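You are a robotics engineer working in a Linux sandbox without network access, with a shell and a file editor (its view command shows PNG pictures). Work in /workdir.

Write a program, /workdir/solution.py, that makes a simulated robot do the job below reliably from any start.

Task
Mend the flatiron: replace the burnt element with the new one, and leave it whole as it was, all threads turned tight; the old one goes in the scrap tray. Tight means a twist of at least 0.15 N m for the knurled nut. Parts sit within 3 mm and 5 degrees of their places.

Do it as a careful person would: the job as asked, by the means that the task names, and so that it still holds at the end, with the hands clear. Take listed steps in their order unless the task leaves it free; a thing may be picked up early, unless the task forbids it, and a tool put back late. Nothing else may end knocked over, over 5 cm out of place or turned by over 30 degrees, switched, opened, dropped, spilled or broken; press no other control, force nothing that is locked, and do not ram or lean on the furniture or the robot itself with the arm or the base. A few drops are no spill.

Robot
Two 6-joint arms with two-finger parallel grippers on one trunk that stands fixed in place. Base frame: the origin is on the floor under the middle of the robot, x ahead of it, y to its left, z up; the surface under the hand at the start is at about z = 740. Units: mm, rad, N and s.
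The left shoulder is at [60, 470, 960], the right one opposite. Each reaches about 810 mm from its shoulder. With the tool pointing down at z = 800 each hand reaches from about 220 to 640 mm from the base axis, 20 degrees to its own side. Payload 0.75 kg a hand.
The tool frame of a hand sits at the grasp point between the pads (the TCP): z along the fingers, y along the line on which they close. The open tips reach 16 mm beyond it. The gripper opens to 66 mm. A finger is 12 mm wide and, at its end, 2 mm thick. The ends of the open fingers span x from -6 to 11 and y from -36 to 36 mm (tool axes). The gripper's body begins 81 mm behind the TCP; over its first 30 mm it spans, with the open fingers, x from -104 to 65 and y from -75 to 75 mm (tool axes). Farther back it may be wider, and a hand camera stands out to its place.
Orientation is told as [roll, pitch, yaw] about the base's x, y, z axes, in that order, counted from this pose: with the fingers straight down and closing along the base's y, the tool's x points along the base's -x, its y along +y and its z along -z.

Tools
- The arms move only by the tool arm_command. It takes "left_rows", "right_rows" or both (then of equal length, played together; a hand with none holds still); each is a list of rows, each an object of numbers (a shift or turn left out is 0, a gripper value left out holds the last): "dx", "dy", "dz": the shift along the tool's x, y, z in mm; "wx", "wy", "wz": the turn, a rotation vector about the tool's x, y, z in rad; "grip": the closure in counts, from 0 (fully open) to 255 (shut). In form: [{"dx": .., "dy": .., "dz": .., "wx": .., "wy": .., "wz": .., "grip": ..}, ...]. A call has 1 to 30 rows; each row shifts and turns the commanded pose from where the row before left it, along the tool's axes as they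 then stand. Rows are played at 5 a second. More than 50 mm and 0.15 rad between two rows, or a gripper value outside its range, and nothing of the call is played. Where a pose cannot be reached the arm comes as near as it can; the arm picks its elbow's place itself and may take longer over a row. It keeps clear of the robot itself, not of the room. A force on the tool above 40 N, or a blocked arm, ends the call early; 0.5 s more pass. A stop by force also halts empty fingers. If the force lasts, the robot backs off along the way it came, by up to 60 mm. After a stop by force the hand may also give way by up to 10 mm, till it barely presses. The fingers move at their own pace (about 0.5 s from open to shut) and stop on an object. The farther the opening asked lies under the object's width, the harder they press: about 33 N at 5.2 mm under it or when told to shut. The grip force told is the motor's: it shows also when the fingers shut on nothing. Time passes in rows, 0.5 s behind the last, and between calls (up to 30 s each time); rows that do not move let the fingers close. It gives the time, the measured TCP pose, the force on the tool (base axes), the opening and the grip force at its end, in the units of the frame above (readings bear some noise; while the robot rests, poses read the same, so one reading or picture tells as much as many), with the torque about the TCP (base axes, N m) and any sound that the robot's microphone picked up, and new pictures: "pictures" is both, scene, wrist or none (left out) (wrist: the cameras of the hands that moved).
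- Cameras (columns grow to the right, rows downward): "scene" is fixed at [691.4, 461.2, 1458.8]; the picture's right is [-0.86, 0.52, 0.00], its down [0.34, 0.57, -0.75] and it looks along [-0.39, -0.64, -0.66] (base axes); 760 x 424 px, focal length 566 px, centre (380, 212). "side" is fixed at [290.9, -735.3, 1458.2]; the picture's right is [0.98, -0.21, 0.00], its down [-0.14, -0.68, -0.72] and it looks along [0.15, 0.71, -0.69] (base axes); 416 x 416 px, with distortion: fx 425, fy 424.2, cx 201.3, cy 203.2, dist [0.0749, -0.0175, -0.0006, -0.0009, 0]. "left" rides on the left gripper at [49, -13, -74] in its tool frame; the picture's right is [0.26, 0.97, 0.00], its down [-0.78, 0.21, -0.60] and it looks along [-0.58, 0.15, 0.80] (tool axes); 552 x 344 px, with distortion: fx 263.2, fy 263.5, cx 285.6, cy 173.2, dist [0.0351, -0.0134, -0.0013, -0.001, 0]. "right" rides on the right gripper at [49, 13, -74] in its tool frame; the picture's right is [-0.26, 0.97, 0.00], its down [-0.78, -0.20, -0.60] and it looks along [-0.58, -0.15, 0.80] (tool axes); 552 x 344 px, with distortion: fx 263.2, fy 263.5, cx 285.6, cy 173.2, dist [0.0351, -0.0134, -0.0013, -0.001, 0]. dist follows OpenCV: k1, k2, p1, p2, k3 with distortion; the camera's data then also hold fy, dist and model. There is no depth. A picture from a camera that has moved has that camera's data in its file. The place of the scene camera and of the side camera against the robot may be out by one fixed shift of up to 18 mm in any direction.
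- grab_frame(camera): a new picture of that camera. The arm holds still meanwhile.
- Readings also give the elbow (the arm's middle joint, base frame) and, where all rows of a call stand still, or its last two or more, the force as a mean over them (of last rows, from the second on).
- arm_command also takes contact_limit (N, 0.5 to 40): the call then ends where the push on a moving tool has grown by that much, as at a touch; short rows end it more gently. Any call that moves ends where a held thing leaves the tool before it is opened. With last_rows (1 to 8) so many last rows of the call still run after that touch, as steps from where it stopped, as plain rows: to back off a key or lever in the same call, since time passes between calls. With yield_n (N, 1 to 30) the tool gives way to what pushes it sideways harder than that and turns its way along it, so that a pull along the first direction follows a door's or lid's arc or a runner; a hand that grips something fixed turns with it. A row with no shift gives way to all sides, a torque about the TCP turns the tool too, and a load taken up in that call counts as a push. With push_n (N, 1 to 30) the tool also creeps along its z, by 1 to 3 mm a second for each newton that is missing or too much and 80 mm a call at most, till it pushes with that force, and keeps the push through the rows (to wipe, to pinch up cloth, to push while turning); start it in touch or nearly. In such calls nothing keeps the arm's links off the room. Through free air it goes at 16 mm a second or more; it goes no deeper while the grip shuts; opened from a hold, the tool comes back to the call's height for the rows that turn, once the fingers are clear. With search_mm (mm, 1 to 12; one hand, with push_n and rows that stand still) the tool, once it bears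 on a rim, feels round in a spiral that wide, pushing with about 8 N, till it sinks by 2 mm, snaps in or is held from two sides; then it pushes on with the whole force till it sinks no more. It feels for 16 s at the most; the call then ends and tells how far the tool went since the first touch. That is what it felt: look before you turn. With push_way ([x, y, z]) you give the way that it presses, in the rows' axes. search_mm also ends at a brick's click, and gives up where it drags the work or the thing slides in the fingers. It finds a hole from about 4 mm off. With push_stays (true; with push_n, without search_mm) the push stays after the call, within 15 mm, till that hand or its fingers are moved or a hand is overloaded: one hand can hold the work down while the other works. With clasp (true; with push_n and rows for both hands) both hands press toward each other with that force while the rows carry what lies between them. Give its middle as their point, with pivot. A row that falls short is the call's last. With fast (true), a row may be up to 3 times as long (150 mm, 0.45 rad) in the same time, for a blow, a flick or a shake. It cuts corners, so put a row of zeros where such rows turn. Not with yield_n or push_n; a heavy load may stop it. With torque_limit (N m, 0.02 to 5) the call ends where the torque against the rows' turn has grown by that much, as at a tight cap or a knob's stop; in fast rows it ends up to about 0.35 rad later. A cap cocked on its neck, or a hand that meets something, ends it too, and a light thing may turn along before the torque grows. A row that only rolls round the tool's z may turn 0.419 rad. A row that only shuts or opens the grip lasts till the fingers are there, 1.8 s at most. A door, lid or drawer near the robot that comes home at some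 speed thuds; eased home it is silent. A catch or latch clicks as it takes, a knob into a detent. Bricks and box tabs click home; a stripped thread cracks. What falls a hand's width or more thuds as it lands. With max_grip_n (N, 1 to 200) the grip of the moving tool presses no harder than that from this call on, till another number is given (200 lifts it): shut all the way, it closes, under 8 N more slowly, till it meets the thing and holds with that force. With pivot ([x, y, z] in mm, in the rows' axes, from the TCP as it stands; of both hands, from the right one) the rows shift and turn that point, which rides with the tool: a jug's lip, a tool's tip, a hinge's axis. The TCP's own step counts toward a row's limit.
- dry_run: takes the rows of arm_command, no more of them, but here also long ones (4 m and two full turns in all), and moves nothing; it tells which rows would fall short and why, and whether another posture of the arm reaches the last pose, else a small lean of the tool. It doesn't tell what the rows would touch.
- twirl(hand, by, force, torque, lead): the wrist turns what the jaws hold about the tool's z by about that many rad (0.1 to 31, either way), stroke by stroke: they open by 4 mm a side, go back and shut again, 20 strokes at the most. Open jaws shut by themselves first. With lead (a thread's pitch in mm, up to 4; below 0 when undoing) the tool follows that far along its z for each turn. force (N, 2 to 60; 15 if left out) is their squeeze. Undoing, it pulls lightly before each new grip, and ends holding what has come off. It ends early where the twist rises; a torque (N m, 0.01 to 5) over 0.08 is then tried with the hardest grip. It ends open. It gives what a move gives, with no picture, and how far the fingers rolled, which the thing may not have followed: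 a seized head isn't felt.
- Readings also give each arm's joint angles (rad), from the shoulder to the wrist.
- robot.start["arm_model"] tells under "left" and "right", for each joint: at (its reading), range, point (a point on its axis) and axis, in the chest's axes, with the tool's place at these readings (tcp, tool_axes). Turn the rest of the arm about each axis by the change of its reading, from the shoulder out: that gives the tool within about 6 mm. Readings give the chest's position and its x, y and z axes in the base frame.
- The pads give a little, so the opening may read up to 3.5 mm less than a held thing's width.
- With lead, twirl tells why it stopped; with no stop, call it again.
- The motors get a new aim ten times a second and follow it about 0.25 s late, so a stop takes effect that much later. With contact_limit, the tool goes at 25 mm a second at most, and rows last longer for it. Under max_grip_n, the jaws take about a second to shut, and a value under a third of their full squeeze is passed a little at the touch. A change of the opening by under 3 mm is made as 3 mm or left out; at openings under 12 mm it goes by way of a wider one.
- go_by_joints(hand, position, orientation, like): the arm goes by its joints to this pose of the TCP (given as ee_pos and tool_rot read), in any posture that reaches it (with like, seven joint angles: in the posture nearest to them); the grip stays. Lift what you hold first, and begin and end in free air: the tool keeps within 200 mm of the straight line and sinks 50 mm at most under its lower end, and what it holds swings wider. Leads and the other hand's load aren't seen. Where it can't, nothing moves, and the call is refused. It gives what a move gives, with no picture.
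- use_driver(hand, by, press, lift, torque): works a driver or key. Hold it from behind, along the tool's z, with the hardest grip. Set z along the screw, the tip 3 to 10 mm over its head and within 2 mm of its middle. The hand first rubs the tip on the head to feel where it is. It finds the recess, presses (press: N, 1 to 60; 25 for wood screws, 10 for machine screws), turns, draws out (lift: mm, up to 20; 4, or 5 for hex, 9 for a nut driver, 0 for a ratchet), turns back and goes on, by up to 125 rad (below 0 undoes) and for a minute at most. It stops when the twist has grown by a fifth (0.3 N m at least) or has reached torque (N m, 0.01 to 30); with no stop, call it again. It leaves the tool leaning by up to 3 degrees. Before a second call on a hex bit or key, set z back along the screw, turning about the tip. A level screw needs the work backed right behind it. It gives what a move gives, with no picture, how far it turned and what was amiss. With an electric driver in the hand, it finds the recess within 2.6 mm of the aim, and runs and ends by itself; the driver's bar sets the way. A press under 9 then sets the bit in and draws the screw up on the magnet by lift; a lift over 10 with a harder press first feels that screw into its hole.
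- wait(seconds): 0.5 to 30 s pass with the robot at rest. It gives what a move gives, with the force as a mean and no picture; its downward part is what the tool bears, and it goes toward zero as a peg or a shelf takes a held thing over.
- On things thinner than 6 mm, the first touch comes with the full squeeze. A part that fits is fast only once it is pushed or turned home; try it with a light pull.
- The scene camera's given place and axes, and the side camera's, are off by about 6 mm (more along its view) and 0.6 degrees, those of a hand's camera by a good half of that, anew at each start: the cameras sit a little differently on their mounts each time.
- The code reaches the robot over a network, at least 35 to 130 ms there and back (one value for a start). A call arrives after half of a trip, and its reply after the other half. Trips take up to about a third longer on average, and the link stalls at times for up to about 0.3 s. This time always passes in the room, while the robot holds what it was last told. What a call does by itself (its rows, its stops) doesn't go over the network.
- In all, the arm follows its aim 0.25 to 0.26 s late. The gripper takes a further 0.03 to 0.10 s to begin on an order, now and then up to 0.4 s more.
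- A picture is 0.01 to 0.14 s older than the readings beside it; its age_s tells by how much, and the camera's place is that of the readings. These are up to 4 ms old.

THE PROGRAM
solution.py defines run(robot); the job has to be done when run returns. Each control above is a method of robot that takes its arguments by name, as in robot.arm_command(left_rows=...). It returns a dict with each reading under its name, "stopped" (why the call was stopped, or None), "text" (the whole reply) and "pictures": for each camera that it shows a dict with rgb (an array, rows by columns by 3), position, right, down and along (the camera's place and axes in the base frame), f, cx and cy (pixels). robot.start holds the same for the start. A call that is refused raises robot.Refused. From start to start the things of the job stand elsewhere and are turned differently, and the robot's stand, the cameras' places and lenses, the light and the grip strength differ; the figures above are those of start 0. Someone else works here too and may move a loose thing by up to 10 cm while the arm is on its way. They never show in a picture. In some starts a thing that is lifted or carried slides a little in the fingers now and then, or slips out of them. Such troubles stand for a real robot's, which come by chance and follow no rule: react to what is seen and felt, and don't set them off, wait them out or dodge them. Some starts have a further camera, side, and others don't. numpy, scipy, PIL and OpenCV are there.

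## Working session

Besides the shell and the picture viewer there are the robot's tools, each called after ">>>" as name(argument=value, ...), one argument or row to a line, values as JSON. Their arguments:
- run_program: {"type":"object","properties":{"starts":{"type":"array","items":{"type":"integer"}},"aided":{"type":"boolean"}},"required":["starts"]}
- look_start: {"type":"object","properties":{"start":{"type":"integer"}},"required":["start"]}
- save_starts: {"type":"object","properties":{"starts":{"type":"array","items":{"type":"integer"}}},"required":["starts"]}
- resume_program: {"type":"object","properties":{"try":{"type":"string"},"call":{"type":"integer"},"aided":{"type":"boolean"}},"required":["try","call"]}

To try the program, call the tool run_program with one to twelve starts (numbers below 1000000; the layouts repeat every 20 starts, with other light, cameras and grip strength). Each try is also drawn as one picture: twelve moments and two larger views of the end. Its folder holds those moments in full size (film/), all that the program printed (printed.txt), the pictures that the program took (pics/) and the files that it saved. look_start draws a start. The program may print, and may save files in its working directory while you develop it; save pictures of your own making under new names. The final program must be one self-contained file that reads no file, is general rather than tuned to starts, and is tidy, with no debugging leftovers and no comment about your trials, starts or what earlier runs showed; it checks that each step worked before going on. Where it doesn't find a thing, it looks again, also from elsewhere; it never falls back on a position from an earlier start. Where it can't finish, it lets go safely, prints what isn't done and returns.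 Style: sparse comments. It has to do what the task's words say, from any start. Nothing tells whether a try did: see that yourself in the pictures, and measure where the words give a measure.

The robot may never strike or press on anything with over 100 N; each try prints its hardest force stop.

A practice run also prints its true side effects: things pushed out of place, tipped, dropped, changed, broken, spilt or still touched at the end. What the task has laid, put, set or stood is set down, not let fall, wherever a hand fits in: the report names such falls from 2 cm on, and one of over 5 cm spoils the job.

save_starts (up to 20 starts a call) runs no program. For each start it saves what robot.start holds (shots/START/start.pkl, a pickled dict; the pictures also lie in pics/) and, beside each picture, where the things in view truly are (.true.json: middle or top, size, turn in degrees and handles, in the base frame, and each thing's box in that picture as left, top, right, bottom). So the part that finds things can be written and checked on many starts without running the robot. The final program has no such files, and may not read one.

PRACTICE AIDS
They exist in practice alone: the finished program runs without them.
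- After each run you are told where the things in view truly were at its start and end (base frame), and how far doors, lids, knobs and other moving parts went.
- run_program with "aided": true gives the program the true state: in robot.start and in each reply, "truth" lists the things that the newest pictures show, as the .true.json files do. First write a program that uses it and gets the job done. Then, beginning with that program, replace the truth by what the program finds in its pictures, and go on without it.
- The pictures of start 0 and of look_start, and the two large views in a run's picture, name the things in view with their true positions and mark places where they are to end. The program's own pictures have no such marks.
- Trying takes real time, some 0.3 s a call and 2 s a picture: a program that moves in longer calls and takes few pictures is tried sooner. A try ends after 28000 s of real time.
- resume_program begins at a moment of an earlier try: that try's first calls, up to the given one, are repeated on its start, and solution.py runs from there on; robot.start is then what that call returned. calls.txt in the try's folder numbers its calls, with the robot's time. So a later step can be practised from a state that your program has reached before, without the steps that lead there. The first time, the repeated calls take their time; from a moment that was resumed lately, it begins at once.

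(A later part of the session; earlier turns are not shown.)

```bash
cd /workdir && grep "RES" runs/024_start1/log.txt | sed -E 's/  +/ /g; s/\.0\b//g; s/None//g' | cut -c5-190
```

```text
{'grip': 139.09} yaw -63.6 [ 362.2 -100.8 813.3] Tz -0.05 F [-1.1 -1.4 -0.3] 20.7 32.8 [([361, -101, 802], -116), ([361, -38, 779], -89)]  
{'wz': 0.1} yaw -68.6 [ 362.2 -100.8 813.3] Tz 0.04 F [ 1. 1.3 -0.3] 20.7 33.1 [([361, -101, 802], -121), ([361, -38, 779], -89)]  
{'wz': 0.1} yaw -74.2 [ 362.2 -100.8 813.3] Tz 0.1 F [ 1.3 1.3 -0.3] 20.7 33.2 [([361, -101, 802], -127), ([361, -38, 779], -89)]  
{'wz': 0.1} yaw -79.6 [ 362.2 -100.8 813.3] Tz 0.1 F [ 0.7 -0.2 -1.1] 20.7 32.9 [([361, -101, 802], -132), ([361, -38, 779], -89)]  
{'wz': 0.1} yaw -85.1 [ 362.2 -100.8 813.2] Tz 0.13 F [-0.1 -0.8 -0.7] 20.7 32.7 [([361, -101, 802], -138), ([361, -38, 779], -89)]  
{'wz': 0.1} yaw -90.8 [ 362.2 -100.8 813.2] Tz 0.18 F [-1.2 -0.9 0.8] 20.7 32.8 [([361, -101, 802], -143), ([361, -38, 779], -89)]  
{'wz': 0.1} yaw -96.2 [ 362.1 -100.8 813.3] Tz 0.2 F [-1.4 -1.2 0.3] 20.7 32 [([361, -101, 802], -149), ([361, -38, 779], -89)]  
{'wz': 0.1} yaw -101.6 [ 361.7 -100.7 813.3] Tz 0.26 F [-0.9 -0.5 0.7] 20.7 32.5 [([361, -101, 802], -154), ([360, -38, 779], -90)]  
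{'wz': 0.1} yaw -106.8 [ 360.7 -100.9 813.4] Tz 0.26 F [-2.8 -1.6 -0.4] 20.7 32.7 [([360, -101, 802], -159), ([360, -38, 779], -90)]  
{'wz': 0.1} yaw -112.7 [ 360.8 -100.6 813.5] Tz 0.31 F [ 0.4 0.1 -0.4] 20.7 33.2 [([360, -101, 802], -160), ([360, -38, 779], -90)]  
{'grip': 139.09} yaw -63.3 [ 361.7 -101.6 813.4] Tz -0.03 F [-1.5 -0.9 0.4] 20.7 33 [([360, -101, 802], -160), ([360, -37, 779], -90)]  
{'wz': 0.1} yaw -66.8 [ 361.6 -101.4 813.4] Tz 0.3 F [ 0.8 0.1 -0.1] 20.7 32.9 [([360, -101, 802], -160), ([360, -37, 779], -90)]  
{'wz': 0.1} yaw -72.7 [ 361.5 -101.4 813.4] Tz 0.22 F [ 0.1 -0.6 0.9] 20.7 33.2 [([360, -101, 802], -160), ([360, -37, 779], -90)]  
{'wz': 0.1} yaw -79.7 [ 361.4 -101.3 813.4] Tz 0.12 F [-1.8 -2. 0. ] 20.7 33.1 [([360, -101, 802], -160), ([360, -37, 779], -90)]  
{'wz': 0.1} yaw -86.1 [ 361.6 -101.6 813.4] Tz 0 F [-2.2 -2.5 -0.8] 19.7 33.3 [([361, -101, 802], -160), ([360, -37, 779], -90)]  
{'wz': 0.1} yaw -90.8 [ 361.6 -101.4 813.4] Tz 0.17 F [0.7 0.9 0.4] 19.4 32.7 [([361, -101, 802], -160), ([360, -37, 779], -90)]  
{'wz': 0.1} yaw -95.4 [ 361.7 -101.4 813.4] Tz 0.35 F [-0.1 0.5 0.2] 19.4 33.1 [([361, -101, 802], -161), ([360, -37, 779], -90)]  
{'wz': 0.1} yaw -100.5 [ 361.6 -101.3 813.4] Tz 0.36 F [ 1. -0.2 0.3] 19.4 33.9 [([361, -101, 802], -164), ([360, -37, 779], -90)]  
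{'wz': 0.1} yaw -106.3 [ 361.5 -101.4 813.4] Tz 0.4 F [-1.4 -0.9 -0.3] 19.7 33 [([361, -101, 802], -168), ([361, -37, 779], -90)]  
{'wz': 0.1} yaw -111.6 [ 361.3 -101.6 813.4] Tz 0.41 F [-1.9 -3.2 1.6] 20.1 33 [([361, -101, 802], -168), ([361, -37, 779], -90)]  
{'grip': 139.09} yaw -63.2 [ 362.4 -101.6 813.3] Tz 0.01 F [-0.1 -0.5 0.8] 19.7 33 [([361, -101, 802], -168), ([361, -37, 779], -90)]  
{'wz': 0.1} yaw -66.5 [ 362. -102.1 813.3] Tz 0.35 F [-2.6 -3.1 -0.6] 20.1 33.2 [([360, -101, 802], -169), ([360, -37, 779], -90)]  
{'wz': 0.1} yaw -72.2 [ 362.4 -103.1 813.2] Tz 0.34 F [-2.1 -3.5 3.3] 20.1 32.9 [([360, -101, 802], -169), ([360, -37, 779], -90)]  
{'wz': 0.1} yaw -78.5 [ 362.6 -104.1 813. ] Tz 0.25 F [-3.1 -4.8 1.1] 20.1 32.7 [([360, -101, 802], -169), ([361, -37, 779], -90)]  
{'wz': 0.1} yaw -85.3 [ 362.4 -105.1 813. ] Tz 0.17 F [-4. -6.6 8.4] 19 33.1 [([361, -100, 802], -169), ([361, -37, 779], -90)]  
{'wz': 0.1} yaw -90.5 [ 362. -106.2 813.1] Tz 0.25 F [-5. -7.7 7.7] 18.7 33.4 [([361, -100, 802], -169), ([361, -37, 779], -90)]  
{'wz': 0.1} yaw -95.2 [ 361.8 -106.9 813. ] Tz 0.4 F [-3.3 -7.5 8.9] 18.4 33.2 [([361, -100, 802], -169), ([361, -37, 779], -90)]  
{'wz': 0.1} yaw -101.9 [ 361. -107. 812.8] Tz 0.17 F [-4.9 -8. 6.7] 18.4 33.1 [([361, -100, 802], -170), ([361, -37, 779], -90)]  
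{'wz': 0.1} yaw -106.7 [ 360.7 -107.1 812.7] Tz 0.36 F [-7.4 -9.7 9.4] 18.4 32.8 [([361, -100, 802], -170), ([361, -37, 779], -90)]  
{'wz': 0.1} yaw -114.7 [ 359.4 -108. 812.5] Tz 0.03 F [ -9.9 -13.9 10.8] 16.7 32.7 [([361, -100, 802], -170), ([361, -37, 779], -90)]  
{'grip': 139.09} yaw -63.4 [ 361.9 -101.8 813.2] Tz 0 F [-1.5 -0.7 -0.5] 19.7 32.7 [([360, -101, 802], -170), ([360, -37, 779], -90)]  
{'wz': 0.1} yaw -66.4 [ 362. -102.3 813.1] Tz 0.36 F [-1. -2.1 0.1] 19.7 32.8 [([360, -101, 802], -170), ([360, -37, 779], -90)]  
{'wz': 0.1} yaw -72.6 [ 361.9 -103.1 813.3] Tz 0.3 F [-3. -3.3 0.1] 20.1 32.8 [([360, -101, 802], -171), ([360, -37, 779], -90)]  
{'wz': 0.1} yaw -79 [ 362.4 -103.9 813. ] Tz 0.19 F [-2.1 -4. 0.1] 20.1 33.5 [([360, -100, 802], -171), ([361, -37, 779], -90)]  
{'wz': 0.1} yaw -85.6 [ 362. -105.2 813. ] Tz 0.1 F [-4.5 -6.3 0. ] 19 32.9 [([361, -100, 802], -171), ([361, -37, 779], -90)]  
{'wz': 0.1} yaw -90.3 [ 361.7 -105.9 813.2] Tz 0.27 F [-6.4 -7.9 4.4] 18.7 32.5 [([361, -100, 802], -171), ([361, -37, 779], -90)]  
{'wz': 0.1} yaw -95.7 [ 361.1 -106.9 812.9] Tz 0.36 F [-6.6 -9.5 6.5] 18.4 33.3 [([361, -100, 802], -171), ([361, -37, 779], -90)]  
{'wz': 0.1} yaw -101.1 [ 360.6 -107.4 812.8] Tz 0.37 F [ -6.7 -11.3 9.3] 18.4 33 [([361, -100, 802], -171), ([361, -37, 779], -90)]  
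{'wz': 0.1} yaw -107.1 [ 360.2 -106.9 812.8] Tz 0.35 F [-5.7 -7.5 3.9] 18.4 33.2 [([361, -100, 802], -171), ([361, -37, 779], -90)]  
{'wz': 0.1} yaw -115.1 [ 359.2 -107.6 812.7] Tz -0.01 F [ -8.7 -11.2 4.6] 17 33.6 [([361, -100, 802], -171), ([361, -37, 779], -90)]  
```

```bash
cd /workdir && ls dev && wc -l dev/*.py && cat dev/mk.sh && cat dev/f_job.py
```

```text
a_geom.py
b_arm.py
b_arm0.py
base0.py
c_shapes.py
c_vision.py
d_bench.py
devlog.py
e1.py
e10.py
e11.py
e12.py
e13.py
e14.py
e15.py
e2.py
e3.py
e4.py
e5.py
e6.py
e7.py
e8.py
e9.py
f_job.py
fing.py
fit.py
fit2.py
fric.py
h.py
jt.py
lg.sh
lm.py
mk.sh
mont.py
ortho.py
plot.py
prof.py
q.py
sfm.py
t.py
   158 dev/a_geom.py
   183 dev/b_arm.py
    76 dev/b_arm0.py
    38 dev/base0.py
   189 dev/c_shapes.py
   288 dev/c_vision.py
   160 dev/d_bench.py
    91 dev/devlog.py
    26 dev/e1.py
    12 dev/e10.py
    21 dev/e11.py
    26 dev/e12.py
    23 dev/e13.py
     3 dev/e14.py
    10 dev/e15.py
    19 dev/e2.py
    18 dev/e3.py
    16 dev/e4.py
    28 dev/e5.py
    25 dev/e6.py
    40 dev/e7.py
    30 dev/e8.py
    32 dev/e9.py
   471 dev/f_job.py
    20 dev/fing.py
    30 dev/fit.py
    43 dev/fit2.py
    39 dev/fric.py
    95 dev/h.py
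     7 dev/jt.py
     9 dev/lm.py
    14 dev/mont.py
    22 dev/ortho.py
    13 dev/plot.py
    29 dev/prof.py
    21 dev/q.py
   100 dev/sfm.py
     7 dev/t.py
  2432 total
#!/bin/sh
cd /workdir; cat dev/a_geom.py dev/b_arm.py dev/c_shapes.py dev/c_vision.py dev/d_bench.py $(ls dev/f_job.py 2>/dev/null) dev/devlog.py "$@" > solution.py; python3 -m py_compile solution.py && wc -l solution.py


# ---------------------------------------------------------------- the job

HELD, STANDING = spread(3, 2, 3, 2), spread(3, 0.7, 0.1, 1.5)
WIDE = (16, 12, 8, 6, 4, 3, 2, 2, 1.5, 1.5)
# Offsets that are tried in turn where a part will not go over the studs.
PROBES = ((0, 0), (0, 0), (1.3, 0), (-1.3, 0), (0, 1.3), (0, -1.3), (1.3, 1.3), (-1.3, -1.3), (1.3, -1.3), (-1.3, 1.3))
# Ways in which a part may have slid between the pads: along them, out of them, and turned.
SLIDES = ((0, 0, 0), (4, 0, 0), (-4, 0, 0), (0, 4, 0), (0, 0, 0.08), (0, 0, -0.08), (0, 0, 0.2), (0, 0, -0.2))
STROKE, THREAD, TIGHT = 1.2, 6.0, 0.25
# Room on the board (x, y, yaw) for the nuts, and two ways to lay out the cover and the plate.
POCKETS = [(156, -96, 0), (-112, -14, 0), (116, -122, 0)]
LANES = [([(-198, 74, 0)], [(45, 68, 0), (70, 60, -0.45), (96, 46, -0.85)]),
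         ([(30, 74, 0)], [(-208, 68, 0)])]
TOO_HARD = 3.0


def grasp(grip, heading, pitch=0.0, roll=0.0):
    """The pose of the hand in the frame of the part."""
    return hand_pose(grip.point, heading, pitch, roll) @ inv(frame(grip.pad))


def backed(T, distance):
    return T @ frame((0, 0, -distance))


class Job(Bench):
    def __init__(self, robot):
        super().__init__(robot)
        self.seats = {self.old: frame(10 * UP), self.new: frame(10 * UP), self.plate: frame(12 * UP),
                      self.cover: frame(10 * UP), **{nut: frame((x, 0, 42)) for nut, x in zip(self.nuts, STUDS)}}
        self.fitted = set(self.seats) - {self.new}
        self.undone = {nut: 0.0 for nut in self.nuts}  # in turns, of 1 mm each
        self.screwed = set(self.nuts)
        self.lane = LANES[0]

    # -------- knowing where things are

    def restack(self, measured):
        """Carries a measurement of one part of the iron over to the others."""
        if measured in self.fitted and measured not in self.nuts:
            T = measured.pose @ inv(self.seats[measured])
            self.sole.pose = flat(*T[:3, 3], yaw_of(T))
        for part in self.fitted - {measured}:
            part.pose = self.sole.pose @ self.seats[part]

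    def offset(self, thing):
        """How far its holes lie beside the studs, and how high above its seat."""
        holes = [(0, 0, 0)] if thing in self.nuts else [(x, 0, 0) for x in STUDS]
        miss = apply(inv(self.sole.pose @ self.seats[thing]) @ thing.pose, holes) - holes
        return np.linalg.norm(miss[:, :2], axis=1).max(), miss[:, 2].max()

    def locate(self, thing, arm):
        """Looks at a thing from two sides, and all round if it is not near its place."""
        small = thing in self.nuts
        yaws = [yaw_of(self.sole.pose)] if small else EVERY_WAY
        centre, foot = (self.sole.pose[:3, 3], None) if thing.pose is None else (thing.pose[:3, 3], thing.pose[2, 3])
        point, views = np.r_[centre[:2], self.floor + 25], []
        if foot is not None:
            views = self.look(arm, point, 170 if small else 220, arm.bearing(point) + arm.outward * np.r_[0.6, -0.6])
        if not (views and self.search(thing, views, centre, 110, [foot], yaws)):
            for hand in (arm, self.other(arm)):
                views += self.look(hand, point, 300, hand.bearing(point) + np.r_[-0.7, 0, 0.7])
            feet = self.floor + np.r_[0, 10, 22, -11, 45]
            if not self.search(thing, views, centre, 200 if small else 320, feet, yaws, spread(5, 8, 8, 4)):
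                raise Trouble(f"the {thing.name} was not found")
        if thing in self.seats:
            side, height = self.offset(thing)
            (self.fitted.add if side < 7 and height < 10 else self.fitted.discard)(thing)
            self.restack(thing)

    def refit(self, views, free, loose=STEADY, starts=None):
        """Follows small changes; the first of the things must show well, else all is left as it was."""
        first, results = next(iter(free)), []
        before = {thing: thing.pose for thing in free}
        tries = [(T, WIDE[3:]) for T in starts or [first.pose]] + [(first.pose, WIDE)]
        for k, (start, reaches) in enumerate(tries):
            for thing, pose in {**before, first: start}.items():
                thing.pose = pose
            for view in views:
                view.nudge = np.zeros(6)
            adjust(views, free, self.scene, reaches, loose=loose)
            results.append((first.score * (first.seen > 12) - 0.03 * (k > 0), {thing: thing.pose for thing in free}))
        first.score, poses = max(results, key=lambda result: result[0])
        for thing, pose in (poses if first.score > 0.45 else before).items():
            thing.pose = pose
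        return first.score > 0.45

    def check_iron(self, arm):
        if not self.refit([self.snap(arm)], {self.cover: STANDING}):
            self.locate(self.cover, arm)
            raise Slip("the iron has moved")
        self.restack(self.cover)

    def feel(self, arm):
        if abs(arm.width - arm.load.shape.grip.width) > 3:
            raise Slip(f"the {arm.load.name} is not properly between the fingers")

    def inspect(self, arm, watchers=()):
        """Measures how the load sits in the hand; with the other hand's views, against the sole too."""
        self.feel(arm)
        thing, views = arm.load, [self.snap(arm), *watchers]
        x, y, z = apply(arm.hold, thing.shape.grip.point)
        starts = [arm.pose @ frame((x + dx, 0, z + dz), rot((0, turn, 0))) @ frame((-x, -y, -z)) @ arm.hold
                  for dx, dz, turn in SLIDES]
        room = spread(1.5, 0.7, 1, 0.01) if thing in self.nuts else HELD
        free = {thing: room, self.sole: STANDING} if watchers else {thing: room}
        if not self.refit(views, free, [STEADY] + [3] * len(watchers), starts):
            raise Slip(f"the {thing.name} has shifted in the hand")
        arm.hold = inv(arm.pose) @ thing.pose
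        self.restack(self.sole)

    # -------- choosing arms, grasps and places

    def suits(self, arm, hand, thing):
        if not (arm.reaches(hand) and arm.reaches(raised(hand, 55), arm.STRETCHED + 0.04)):
            return False
        pts = hand_points(thing.shape.grip.opening)
        return self.sunk(np.r_[apply(hand, pts), apply(backed(hand, 25), pts)], 3, thing) < 0

    @staticmethod
    def strain(arm, thing, heading):
        """A small cost for reaching far and for turning the wrist far."""
        place = thing.pose[:3, 3]
        turn = wrap(yaw_of(thing.pose) + heading - arm.bearing(place))
        return 1e-4 * np.linalg.norm(place - arm.shoulder) + 0.01 * turn ** 2

    def burden(self, arm, hand, thing):
        """A cost that grows steeply as the shoulder nears its strength; infinite where the hand cannot be."""
        if not self.suits(arm, hand, thing):
            return math.inf
        return 3 * max(0, arm.moment(arm.real.ik(hand, arm.resting), thing.shape.grip.weight) + 1.1 - arm.STRENGTH)

    def plan(self, thing, goals):
        """The easiest way to bring the thing to one of the goals: its cost, arm, grasp and goal."""
        grip, best = thing.shape.grip, (math.inf, None, None, None)
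        ways = [(math.hypot(pitch, roll) + 0.1 * abs(math.sin(heading)) + self.strain(arm, thing, heading),
                 arm, heading, pitch, roll) for arm in self.arms
                for heading in grip.headings for pitch in np.arange(0, 1, 0.07) for roll in grip.rolls]
        for lean, arm, *way in sorted(ways, key=lambda way: way[0]):
            G = grasp(grip, *way)
            here = self.burden(arm, thing.pose @ G, thing) if lean < best[0] else math.inf
            for goal in goals if lean + here < best[0] else ():
                cost = lean + max(here, self.burden(arm, goal @ G, thing))
                if cost < best[0]:
                    best = cost, arm, G, goal
        return best

    def bays(self, thing, wishes, holder=None):
        """For each wished place on the board the nearest free one; those that had to shift least come first."""
        def free(T):
            pts = apply(T, thing.shape.footprint + UP)
            return ((np.abs(apply(inv(self.board.pose), pts)[:, :2]) < (306, 146)).all()
                    and self.sunk(pts, 9, thing) < 0
                    and (holder is None or self.suits(holder, T @ inv(holder.hold), thing)))
        spots = {}
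        for dx, dy in sorted(itertools.product(range(-150, 151, 6), repeat=2), key=np.linalg.norm):
            for k, (x, y, yaw) in enumerate(wishes):
                T = self.board.pose @ flat(x + dx, y + dy, 0, yaw)
                if k not in spots and free(T):
                    spots[k] = T
            if len(spots) == len(wishes) or (spots and math.hypot(dx, dy) > 40):
                break
        return list(spots.values())

    def tray_bays(self):
        middle = flat(*self.tray.pose[:2, 3], self.floor + 4, yaw_of(self.tray.pose))
        return [middle @ flat(0, 0, 0, yaw) @ frame((-10, 0, 0)) for yaw in LENGTHWISE]

    def in_tray(self, pose):
        return (np.abs((inv(self.tray.pose) @ pose)[:2, 3]) < (60, 30)).all()

    def plate_bays(self):
        """Beside the iron, unless the heavy plate can be lifted again only from the tray."""
        lane, tray = self.bays(self.plate, self.lane[1]), self.tray_bays()
        return tray if self.plan(self.plate, lane)[0] > max(TOO_HARD, self.plan(self.plate, tray)[0]) else lane

    def share_lane(self):
        """Shares out the room beside the iron between cover and plate, as is easiest for the arms."""
        def cost(lane):
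            trial = copy.deepcopy(self, {id(self.arms): self.arms, id(self.robot): self.robot})
            first, _, _, trial.cover.pose = trial.plan(trial.cover, trial.bays(trial.cover, lane[0]))
            trial.lane = lane
            return first + trial.plan(trial.plate, trial.plate_bays())[0]
        self.lane = min(LANES, key=cost)

    # -------- handling

    def approach(self, arm, thing, G):
        """Brings the open fingers round the thing, and checks on the way that it is still there."""
        self.make_way(arm)
        self.travel(arm, backed(thing.pose @ G, 45))
        arm.grip(thing.shape.grip.opening)
        if not self.refit([self.snap(arm)], {thing: spread(2, 0.3, 0.1, 0.7)}):
            raise Slip(f"the {thing.name} has moved")
        self.restack(thing)
        arm.settle(backed(thing.pose @ G, 26), 1.0, 3.0, 3)
        arm.move(backed(thing.pose @ G, 6), 8)
        arm.settle(thing.pose @ G, 1.2, 1.3, 3)

    def clasp(self, arm, thing):
        arm.grip(0)
        hold = inv(arm.pose) @ thing.pose
        arm.load, arm.hold = thing, shifted(hold, (0, -apply(hold, thing.shape.grip.point)[1], 0))
        self.feel(arm)

    def lift(self, arm):
        thing = arm.load
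        top = self.sole.pose[2, 3] + STUD_TOP + 12 if thing in self.fitted else thing.pose[2, 3] + 25
        self.fitted.discard(thing)
        arm.move(raised(arm.pose, top - thing.pose[2, 3]), 8)
        self.inspect(arm)

    def release(self, arm):
        thing, arm.load = arm.load, None
        arm.grip(thing.shape.grip.opening if thing else 40)
        arm.move(arm.eased(backed(arm.pose, 45)), 12)

    def set_down(self, arm, goal):
        thing = arm.load
        self.travel(arm, arm.eased(raised(goal, 35) @ inv(arm.hold)))
        self.inspect(arm)
        if self.in_tray(goal):
            if not self.refit([self.snap(arm)], {self.tray: spread(3, 0.3, 0.1, 1)}):
                self.locate(self.tray, arm)
            goal = min(self.tray_bays(), key=lambda T: apart(T, goal)[1])
            self.travel(arm, arm.eased(raised(goal, 35) @ inv(arm.hold)))
        arm.settle(raised(goal, 9) @ inv(arm.hold), 1.5, 2.5, 3)
        self.feel(arm)
        arm.move(raised(goal, -4) @ inv(arm.hold), 4, free=False)
        self.feel(arm)
        if thing.pose[2, 3] > goal[2, 3] + 6:
            raise Slip(f"something lies under the {thing.name}")
        self.release(arm)
        thing.pose = goal

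    def watch(self, arm):
        """Pictures from two sides by the other hand, from as near to the studs as the hands allow."""
        eye, views = self.other(arm), []
        held = spatial.cKDTree(np.concatenate([apply(raised(arm.pose, dz), hand_points(30)) for dz in (20, -20, -55)]))
        middle = apply(self.sole.pose, (10, 0, 40))
        point = middle + unit(level(eye.shoulder - middle, 0)) * 20
        for side in (0.55, -0.55):
            poses = (eye.eased(self.viewpoint(eye, point, distance, eye.bearing(point) + side * eye.outward, 0.4))
                     for distance in range(190, 400, 10))
            for pose in poses:
                pts = apply(pose, hand_points(66))
                if held.query(pts)[0].min() > 50 and self.sunk(pts, 20) < -20 and eye.reaches(pose):
                    eye.move(pose) if eye.pose[2, 3] < self.floor + 200 else self.travel(eye, pose)
                    if eye.width < 60:
                        eye.grip(66)
                    views.append(self.snap(eye))
                    break
        if not views:
            raise Trouble("the iron cannot be watched")
        return views

    def thread(self, arm, goal, marks):
        """Lines the load's holes up over the tips of the studs, which they meet at goal, and feels them in."""
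        over = raised(goal, 5) @ inv(arm.hold)
        arm.settle(over, 1.2, 2.2, 3)
        arm.trim(over, apply(arm.hold, marks))
        low = raised(arm.pose, goal[2, 3] - 6.5 - arm.load.pose[2, 3])
        for step, stir in ((2, 0), (0.25, 2.5)):
            arm.move(low, step, False, stir)
            if arm.load.pose[2, 3] < goal[2, 3] - 3.5:
                return True
        return False

    def seat(self, arm, goal):
        """Lowers a part over both studs, watched by the other hand."""
        thing, eye = arm.load, self.other(arm)
        foot, sleeve = self.seats[thing][2, 3], 8 * (thing is self.cover)
        place = lambda z, probe=(0, 0): self.sole.pose @ frame((*probe, z))
        self.travel(arm, place(STUD_TOP + 12) @ inv(arm.hold))
        for probe in PROBES:
            self.inspect(arm, self.watch(arm))
            if self.thread(arm, place(STUD_TOP - sleeve, probe), [(x, 0, sleeve) for x in STUDS]):
                arm.move(raised(arm.pose, -7), 3, free=False)
                self.inspect(arm, [self.snap(eye)])
                side, height = self.offset(thing)
                if side < 2.5 and foot + height < STUD_TOP - sleeve - 5:
                    break
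            arm.move(raised(arm.pose, place(STUD_TOP + 10)[2, 3] - thing.pose[2, 3]), 5)
        else:
            raise Trouble(f"the {thing.name} will not go over the studs")
        arm.move(place(foot - 4) @ inv(arm.hold), 5, free=False)
        self.release(arm)
        thing.pose = place(foot)
        views = [self.snap(arm), self.snap(eye)]
        seen = self.refit(views, {thing: spread(2, 4, 2, 1), self.sole: STANDING}, (STEADY, 3))
        side, height = self.offset(thing)
        if not seen or side > 2.5 or height > 3:
            raise Slip(f"the {thing.name} does not lie on its seat")
        self.fitted.add(thing)
        self.restack(self.sole)

    def put_on(self, arm, goal):
        """Sets a nut over the tip of its stud."""
        nut, seat = arm.load, inv(self.sole.pose) @ goal
        place = lambda z, probe=(0, 0): self.sole.pose @ shifted(seat, (*probe, z - seat[2, 3]))
        for probe in PROBES:
            self.travel(arm, place(STUD_TOP + 30) @ inv(arm.hold))
            self.inspect(arm)
            self.check_iron(arm)
            arm.move(place(STUD_TOP + 12, probe) @ inv(arm.hold), 6)
            if self.thread(arm, place(STUD_TOP, probe), [(0, 0, 0)]):
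                arm.move(raised(arm.pose, -4), 2, free=False)
                self.feel(arm)
                self.release(arm)
                self.fitted.add(nut)
                self.undone[nut] = THREAD
                return
        raise Trouble(f"the {nut.name} will not go over its stud")

    def recover(self):
        """Puts down what a hand still holds and draws the hands back."""
        for arm in self.arms:
            thing = arm.load
            if thing and abs(arm.width - thing.shape.grip.width) < 3 and thing not in self.screwed:
                here = inv(self.board.pose) @ thing.pose
                for spot in self.bays(thing, [(*here[:2, 3], yaw_of(here)), (0, 68, 0)])[:1]:
                    self.travel(arm, arm.eased(raised(spot, 20) @ inv(arm.hold)))
                    arm.move(arm.eased(raised(spot, -4) @ inv(arm.hold)), 4, free=False)
            if thing or arm.pose[2, 3] < self.floor + CRUISE - 10:
                self.release(arm)

    def transfer(self, thing, goals, put):
        """Takes a thing from wherever it is to one of goals()."""
        nearest = min(self.arms, key=lambda arm: np.linalg.norm(arm.shoulder - thing.pose[:3, 3]))
        self.locate(thing, self.plan(thing, goals())[1] or nearest)
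        _, arm, G, goal = self.plan(thing, goals())
        if arm is None:
            raise Trouble(f"neither arm can handle the {thing.name} where it lies")
        self.approach(arm, thing, G)
        self.clasp(arm, thing)
        self.lift(arm)
        put(arm, goal)

    # -------- threads

    def nut_place(self, nut):
        return raised(self.sole.pose @ self.seats[nut], np.clip(self.undone[nut], 0, THREAD))

    def over_nut(self, nut):
        """Brings an upright hand round a nut on its stud, and gives the arm and its grasp."""
        nut.pose = self.nut_place(nut)
        ways = [(5 * pitch + self.strain(arm, nut, heading), arm, grasp(BY_KNURL, heading, pitch))
                for pitch in (0, 0.03, 0.06) for arm in self.arms for heading in LENGTHWISE]
        for _, arm, G in sorted(ways, key=lambda way: way[0]):
            if all(arm.reaches(nut.pose @ G @ flat(0, 0, 0, side * STROKE / 2)) for side in (-1, 1)):
                self.locate(self.cover, arm)
                self.travel(arm, backed(self.nut_place(nut) @ G, 45))
                arm.grip(BY_KNURL.opening)
                self.check_iron(arm)
                for distance in (22, 6):
                    arm.move(backed(self.nut_place(nut) @ G, distance), 8)
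                return arm, G
        raise Trouble(f"neither arm reaches the {nut.name}")

    def strokes(self, arm, nut, G, way, width):
        """Turns the nut by three and a half strokes, way 1 doing it up, and gives the twist that it ends with."""
        goal, rows = self.nut_place(nut) @ G, []
        miss = (arm.pose - goal)[:3, 3]
        if np.hypot(*miss[:2]) > 1.8 or abs(miss[2]) > 2.5:
            arm.grip(30)
            arm.settle(goal, 0.8, 1.3, 3)
            arm.relax()
        for back, turn in ((0.5, 1), (1, 1), (1, 1), (1, 0.5)):
            rows += [jaws(28)] + arm.roll(-way * back * STROKE) + [jaws(width)] + arm.roll(way * turn * STROKE)
        arm.send(rows)
        if abs(arm.width - BY_KNURL.width) > 2.5:
            raise Slip(f"the {nut.name} is not between the fingers")
        self.undone[nut] -= way * 3.5 * 0.85 * STROKE / math.tau
        return way * arm.torque[2]

    def comes_off(self, arm, nut):
        """Tries a light pull; a nut that is still on its thread is let go again."""
        nut.pose = self.nut_place(nut)
        self.clasp(arm, nut)
        low = arm.pose
        for height in (10, 13):
            arm.move(raised(low, height), 4, free=False)
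            if arm.force[2] < -8:
                break
            if arm.pose[2, 3] - low[2, 3] > 7.5:
                return True
        arm.move(low, 5, free=False)
        arm.load = None
        arm.grip(30)
        return False

    def unscrew(self, nut):
        """Undoes a nut till it comes off, and lays it aside."""
        if nut not in self.screwed:
            return self.transfer(nut, lambda: self.bays(nut, POCKETS), self.set_down)
        arm, G = self.over_nut(nut)
        for extra in range(1, 6):
            while self.undone[nut] < THREAD + extra - 0.5:
                self.strokes(arm, nut, G, -1, 14 if self.undone[nut] < 0.5 else 17)
            if self.comes_off(arm, nut):
                self.screwed.remove(nut)
                self.lift(arm)
                spots = self.bays(nut, POCKETS, arm)
                if not spots:
                    raise Slip(f"there is no room for the {nut.name} within reach")
                return self.set_down(arm, spots[0])
        raise Trouble(f"the {nut.name} does not come off")

    def screw(self, nut):
        """Puts a nut on its stud and turns it till it is tight."""
        if nut not in self.fitted:
            seat = lambda yaw: self.sole.pose @ self.seats[nut] @ flat(0, 0, 0, yaw)
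            self.transfer(nut, lambda: [seat(yaw) for yaw in ROUND[::3]], self.put_on)
        arm, G = self.over_nut(nut)
        while self.undone[nut] > -6:
            if self.strokes(arm, nut, G, 1, 17) > TIGHT:
                self.screwed.add(nut)
                self.undone[nut] = 0
                return self.release(arm)
        raise Trouble(f"the {nut.name} does not turn tight")

    # -------- the steps

    def find(self):
        views = self.survey()
        self.restack(self.cover)
        for thing in (self.new, self.tray):
            if thing.pose is None:
                self.locate(thing, self.arms[0])
        self.share_lane()

    def fit(self, part):
        self.transfer(part, lambda: [self.sole.pose @ self.seats[part]], self.seat)

    def scrap(self):
        """Puts the burnt element in the tray, or beside the iron while the plate lies in the tray."""
        taken = self.in_tray(self.plate.pose)
        if not self.in_tray(self.old.pose):
            self.transfer(self.old, (lambda: self.bays(self.old, self.lane[1])) if taken else self.tray_bays,
                          self.set_down)

    def stand_clear(self):
        for arm in self.arms:
            self.travel(arm, arm.rest)

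    def steps(self):
        return [("find the things", self.find),
                *((f"unscrew the {nut.name}", partial(self.unscrew, nut)) for nut in self.nuts),
                ("take off the cover",
                 partial(self.transfer, self.cover, lambda: self.bays(self.cover, self.lane[0]), self.set_down)),
                ("take off the pressure plate", partial(self.transfer, self.plate, self.plate_bays, self.set_down)),
                ("take out the burnt element", self.scrap),
                ("fit the new element", partial(self.fit, self.new)),
                ("put back the pressure plate", partial(self.fit, self.plate)),
                ("leave the burnt element in the scrap tray", self.scrap),
                ("put back the cover", partial(self.fit, self.cover)),
                *((f"tighten the {nut.name}", partial(self.screw, nut)) for nut in self.nuts),
                ("draw the hands back", self.stand_clear)]

    def persist(self, step):
        """Does a step, and begins it again after a slip."""
        for _ in range(7):
            try:
                return step()
            except Slip as slip:
                print(f"{slip}; trying again")
                with contextlib.suppress(Slip):
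                    self.recover()
        raise Trouble("a step went wrong again and again")
```

```bash
cd /workdir && cat dev/a_geom.py dev/b_arm.py
```

```text
"""Replace the burnt element of a flatiron with two soft arms and their wrist cameras."""
import contextlib
import copy
import itertools
import math
from collections import namedtuple
from functools import partial

import cv2
import numpy as np
from scipy import ndimage, sparse, spatial
from scipy.spatial.transform import Rotation

DOWN = np.diag([-1.0, 1.0, -1.0])
UP = np.array([0.0, 0.0, 1.0])


class Trouble(Exception):
    """A step did not work and could not be put right."""


class Slip(Trouble):
    """A step went wrong and can be tried again."""


# ---------------------------------------------------------------- geometry

def rot(v):
    return cv2.Rodrigues(np.asarray(v, float).reshape(3, 1))[0]


def rotvec(R):
    return Rotation.from_matrix(R[:3, :3]).as_rotvec()


def frame(p=(0, 0, 0), R=None):
    T = np.eye(4)
    T[:3, 3] = p
    if R is not None:
        T[:3, :3] = R
    return T


def flat(x, y, z, yaw):
    return frame((x, y, z), rot((0, 0, yaw)))


def inv(T):
    return frame(-T[:3, :3].T @ T[:3, 3], T[:3, :3].T)


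def apply(T, pts):
    return np.asarray(pts, float) @ T[:3, :3].T + T[:3, 3]


def shifted(T, d):
    return frame(T[:3, 3] + d, T[:3, :3])


def raised(T, dz):
    return shifted(T, UP * dz)


def between(A, B, s):
    return frame(A[:3, 3] + s * (B[:3, 3] - A[:3, 3]), A[:3, :3] @ rot(s * rotvec(inv(A) @ B)))


def apart(A, B):
    """Distance and angle between two poses."""
    return np.linalg.norm(A[:3, 3] - B[:3, 3]), np.linalg.norm(rotvec(inv(A) @ B))


def yaw_of(T):
    return math.atan2(T[1, 0], T[0, 0])


def tilt_of(T):
    return math.acos(min(1.0, T[2, 2]))


def wrap(a):
    return (a + math.pi) % (2 * math.pi) - math.pi


def unit(v):
    v = np.asarray(v, float)
    return v / np.linalg.norm(v, axis=-1, keepdims=True)


def skew(v):
    S = np.zeros(v.shape[:-1] + (3, 3))
    S[..., 0, 1], S[..., 0, 2], S[..., 1, 2] = -v[..., 2], v[..., 1], -v[..., 0]
    return S - np.swapaxes(S, -1, -2)


def twisted(T, d):
    return frame(T[:3, 3] + d[:3], rot(d[3:]) @ T[:3, :3])


def twist(T, ref):
    return np.r_[T[:3, 3] - ref[:3, 3], rotvec(T @ inv(ref))]


def hand_pose(p, heading, pitch=0.0, roll=0.0):
    """Fingers down, camera looking along heading; pitch leans the fingers that way, roll sideways."""
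    return frame(p, rot((0, 0, heading)) @ rot((0, -pitch, 0)) @ rot((roll, 0, 0)) @ DOWN)


def camera_pose(picture):
    axes = np.array([picture[k] for k in ("right", "down", "along")]).T
    return frame(picture["position"], Rotation.from_matrix(axes).as_matrix())


class Chain:
    """Kinematics of one arm, in the terms of its motor readings."""

    def __init__(self, start, side):
        m = start["arm_model"][side]
        chest = frame(start["chest position"], np.array(start["chest axes"], float).T)
        self.live = [j for j, a in enumerate(m["axis"]) if np.linalg.norm(a) > 0.5]
        self.axes = unit(np.array(m["axis"])[self.live]) @ chest[:3, :3].T
        self.points = apply(chest, np.array(m["point"])[self.live])
        self.at = np.array(m["at"])[self.live]
        self.range = np.array(m["range"])[self.live]
        self.tool = chest @ frame(m["tcp"], Rotation.from_matrix(np.array(m["tool_axes"]).T).as_matrix())

    def altered(self, offsets, shoulder):
        """The same arm with its joints misread by the offsets and its shoulder shifted and turned."""
        other, pivot = copy.copy(self), frame(self.points[1])
        G = twisted(pivot, shoulder) @ inv(pivot)
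        other.at, other.tool = self.at - offsets, G @ self.tool
        other.axes, other.points = self.axes @ G[:3, :3].T, apply(G, self.points)
        return other

    def links(self, q):
        T, axes, points = np.eye(4), [], []
        for a, c, d in zip(self.axes, self.points, q - self.at):
            axes.append(T[:3, :3] @ a)
            points.append(T[:3, :3] @ c + T[:3, 3])
            R = rot(a * d)
            T = T @ frame(c - R @ c, R)
        return T @ self.tool, np.array(axes), np.array(points)

    def fk(self, q):
        return self.links(q)[0]

    def ik(self, goal, q):
        """Joint angles near q that give the pose, or None."""
        q = np.array(q, float)
        for _ in range(40):
            T, axes, points = self.links(q)
            err = np.r_[goal[:3, 3] - T[:3, 3], 200 * rotvec(goal @ inv(T))]
            if np.abs(err).max() < 2e-3:
                return q
            J = np.r_[np.cross(axes, T[:3, 3] - points).T, 200 * axes.T]
            step = np.linalg.solve(J.T @ J + np.eye(6), J.T @ err)
            q = np.clip(q + step * min(1.0, 0.5 / np.abs(step).max()), self.range[:, 0], self.range[:, 1])
        return None


# ---------------------------------------------------------------- the soft arm

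class Arm:
    """One arm. Poses are corrected by its calibration; orders lead each joint through its friction."""
    BENT, STRETCHED = 0.64, 0.54
    SLACK = np.radians([0.07, 0.09, 0.1, 0.07, 0.07, 0.12])
    GIVE = np.radians([0, 0.22, 0.6, 0.8, 0.6, 0])  # for each N m of a load
    STRENGTH = 12.35  # N m that the shoulder can still raise
    TRAIL = np.radians([[0.12, 1.4, 0.08, 0.25, 0.3, 0.1], [-0.12, 0.0, -0.55, 0.1, 0.1, -0.1]])
    TRAIL_SPAN = np.radians([[0.3, 1.3, 0.5, 0.8, 0.8, 0.5], [0.3, 0.6, 0.9, 0.8, 0.8, 0.5]])

    def __init__(self, robot, side):
        self.robot, self.side = robot, side
        self.chain, self.load, self.hold = Chain(robot.start, side), None, None
        self.read(robot.start)
        self.told_mount = inv(self.told) @ camera_pose(robot.start["pictures"][side])
        self.expected = np.zeros(18)
        self.calibrate(self.expected)
        # How far each joint rests from its order after a move down (row 0) or up (row 1) its range.
        self.trail = self.TRAIL.copy()
        self.order = self.q - self.trail.mean(0)
        self.aim = self.chain.fk(self.order)
        self.goal = self.pose
        self.shoulder = self.chain.points[1]
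        self.outward = np.sign(self.shoulder[1])
        self.rest = hand_pose((330, 420 * self.outward, 990), -0.6 * self.outward)
        self.resting = self.chain.ik(self.rest, self.q)

    def calibrate(self, errors):
        """Errors of the six joints, of the shoulder's place and of the camera's mount."""
        self.errors = errors
        self.real = self.chain.altered(errors[:6], errors[6:12])
        self.mount = twisted(np.eye(4), errors[12:]) @ self.told_mount

    def sway(self, q, point):
        """How each of these errors shifts and turns a point that rides with the camera."""
        tool, axes, points = self.real.links(q)
        turns = lambda axes, at: np.c_[np.cross(axes, point - at), axes]
        base, hand = np.eye(3), tool[:3, :3].T
        return np.r_[turns(axes, points), np.c_[base, 0 * base], turns(base, points[1]),
                     np.c_[hand, 0 * hand], turns(hand, tool[:3, 3])].T

    def read(self, reply):
        self.reply = reply
        get = lambda name: reply[f"{self.side}_{name}"]
        self.q = np.array(get("joint angles"))[self.chain.live]
        self.tell(frame(get("ee_pos"), Rotation.from_euler("xyz", get("tool_rot")).as_matrix() @ DOWN))
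        self.force, self.torque = np.array(get("force")), np.array(get("torque"))
        self.width = get("gripper_width")

    def tell(self, pose):
        q = self.chain.ik(pose, self.q)
        self.told, self.q = pose, self.q if q is None else q
        if self.load:
            self.load.pose = self.pose @ self.hold

    @property
    def pose(self):
        return self.real.fk(self.q)

    def bearing(self, point):
        return math.atan2(point[1] - self.shoulder[1], point[0] - self.shoulder[0])

    @property
    def weight(self):
        return self.load.shape.grip.weight if self.load else 0.0

    def moment(self, q, weight):
        """What the arm and a weight in its hand lay on the shoulder, in N m."""
        tool, _, points = self.real.links(q)
        radii = np.linalg.norm((np.array([points[2], points[4], tool[:3, 3]]) - self.shoulder)[:, :2], axis=1)
        return radii @ (8.3, 9.1, 3.9 + weight) / 1000

    def sag(self, q):
        tool, axes, points = self.real.links(q)
        return -self.weight * np.cross(axes, tool[:3, 3] - points)[:, 2] / 1000 * self.GIVE

    def reaches(self, pose, bent=BENT):
        if np.linalg.norm(pose[:3, 3] - 200 * pose[:3, 2] - self.shoulder) > 615:
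            return False
        q = self.real.ik(pose, self.resting)
        return q is not None and q[2] > bent and q[1] < 1.17 and abs(q[3]) < 1.3 and q[4] > 0.3 and abs(q[5]) < 2.3

    def eased(self, pose):
        """The pose, leaned about the TCP as far as it takes to reach it."""
        axis = unit(np.cross(pose[:3, 3] - self.shoulder, UP))
        for lean in np.arange(0, 0.9, 0.03):
            leaned = twisted(pose, np.r_[0, 0, 0, axis * lean])
            if self.reaches(leaned):
                return leaned
        return pose

    def send(self, rows, **options):
        reply = self.robot.arm_command(**{self.side + "_rows": rows}, **options)
        self.read(reply)
        if reply["stopped"]:
            self.aim, self.order = self.told, self.q
            raise Slip(f"the {self.side} arm was stopped: {reply['stopped']}")

    def rows(self, order):
        aim = self.chain.fk(order)
        dist, angle = apart(self.aim, aim)
        rise = math.radians(np.clip((self.STRENGTH - self.moment(order, self.weight)) / 0.4, 0.5, 5))
        n = max(1, math.ceil(max(dist / 48, angle / 0.145, (self.order[1] - order[1]) / rise)))
        aims = [between(self.aim, aim, k / n) for k in range(n + 1)]
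        steps = [inv(a) @ b for a, b in zip(aims, aims[1:])]
        self.aim, self.order = aim, order
        return [dict(zip(("dx", "dy", "dz", "wx", "wy", "wz"), map(float, np.r_[s[:3, 3], rotvec(s)]))) for s in steps]

    def follow(self, path, free=True):
        """Leads the joints along a path from where they are; in free air it also learns their friction."""
        q, order, way, rows = self.q, self.order, np.zeros(6), []
        for want in path:
            go = np.abs(want - q) > self.SLACK
            way = np.where(go, np.sign(want - q), way)
            order = np.where(go, want - self.sag(want) - np.where(way > 0, self.trail[1], self.trail[0]), order)
            q = np.where(go, want, q)
            rows += self.rows(order)
        rows.append({})
        for i in range(0, len(rows), 30):
            self.send(rows[i:i + 30])
        if free:
            self.trail += 0.8 * np.array([way < 0, way > 0]) * (self.q - order - self.sag(q) - self.trail)
            self.trail = np.clip(self.trail, self.TRAIL - self.TRAIL_SPAN, self.TRAIL + self.TRAIL_SPAN)

    def move(self, goal, step=30.0, free=True, stir=0.0):
        """Straight move. The wrist makes up for big joints whose share is too small to shift them, and with
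        stir it leads the fingers round a spiral that grows to that radius."""
        begin, q, path = self.pose, self.q, []
        dist, angle = apart(begin, goal)
        n = max(1, math.ceil(max(dist / step, angle / 0.1)))
        for k in range(1, n + 1):
            pose = between(begin, goal, k / n)
            want = self.real.ik(pose, q)
            if want is None or want[2] < min(self.STRETCHED, q[2] - 0.02):
                raise Slip(f"the {self.side} arm cannot reach {np.round(pose[:3, 3])}")
            want[:3] = np.where(np.abs(want - q) > self.SLACK, want, q)[:3]
            T, axes, points = self.real.links(want)
            J = np.r_[np.cross(axes, T[:3, 3] - points).T[:2, 3:], 60 * axes.T[:, 3:]]
            aside = (pose - T)[:2, 3] + stir * k / n * (k < n) * np.array([math.cos(k), math.sin(k)])
            want[3:] += np.linalg.lstsq(J, np.r_[aside, 60 * rotvec(pose @ inv(T))], rcond=None)[0]
            q = want
            path.append(want)
        self.goal = goal
        self.follow(path, free)

    def trim(self, goal, marks, within=0.3):
        """With the wrist alone, brings marks (tool frame) over the places that they have at goal."""
        for _ in range(5):
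            T, axes, points = self.real.links(self.q)
            miss = (apply(goal, marks) - apply(T, marks))[:, :2]
            J = np.concatenate([np.cross(axes[3:], p - points[3:]).T[:2] for p in apply(T, marks)])
            turns = np.linalg.solve(J.T @ J + 64 * np.eye(3), J.T @ miss.ravel())
            if np.linalg.norm(miss, axis=1).max() < within or (np.abs(turns) < self.SLACK[3:]).all():
                break
            self.follow([self.q + np.r_[0, 0, 0, turns]])

    def settle(self, goal, side=0.6, height=1.2, tries=5):
        for _ in range(tries):
            self.move(goal)
            miss = self.pose[:3, 3] - goal[:3, 3]
            if np.hypot(*miss[:2]) < side and abs(miss[2]) < height and apart(self.pose, goal)[1] < 0.012:
                break

    def relax(self):
        """Sets the orders midway in the joints' friction, so that the hand does not creep."""
        self.send(self.rows(self.q - self.trail.mean(0)))

    def roll(self, angle, rate=0.41):
        """Rows that turn the tool about its own axis."""
        n = math.ceil(abs(angle) / rate)
        self.aim = self.aim @ frame(R=rot((0, 0, angle)))
        self.order = self.chain.ik(self.aim, self.order)
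        return [{"wz": angle / n}] * n

    def grip(self, width):
        self.send([jaws(width)])


def jaws(width):
    return {"grip": float(np.clip(255 * (1 - width / 66), 0, 255))}
```

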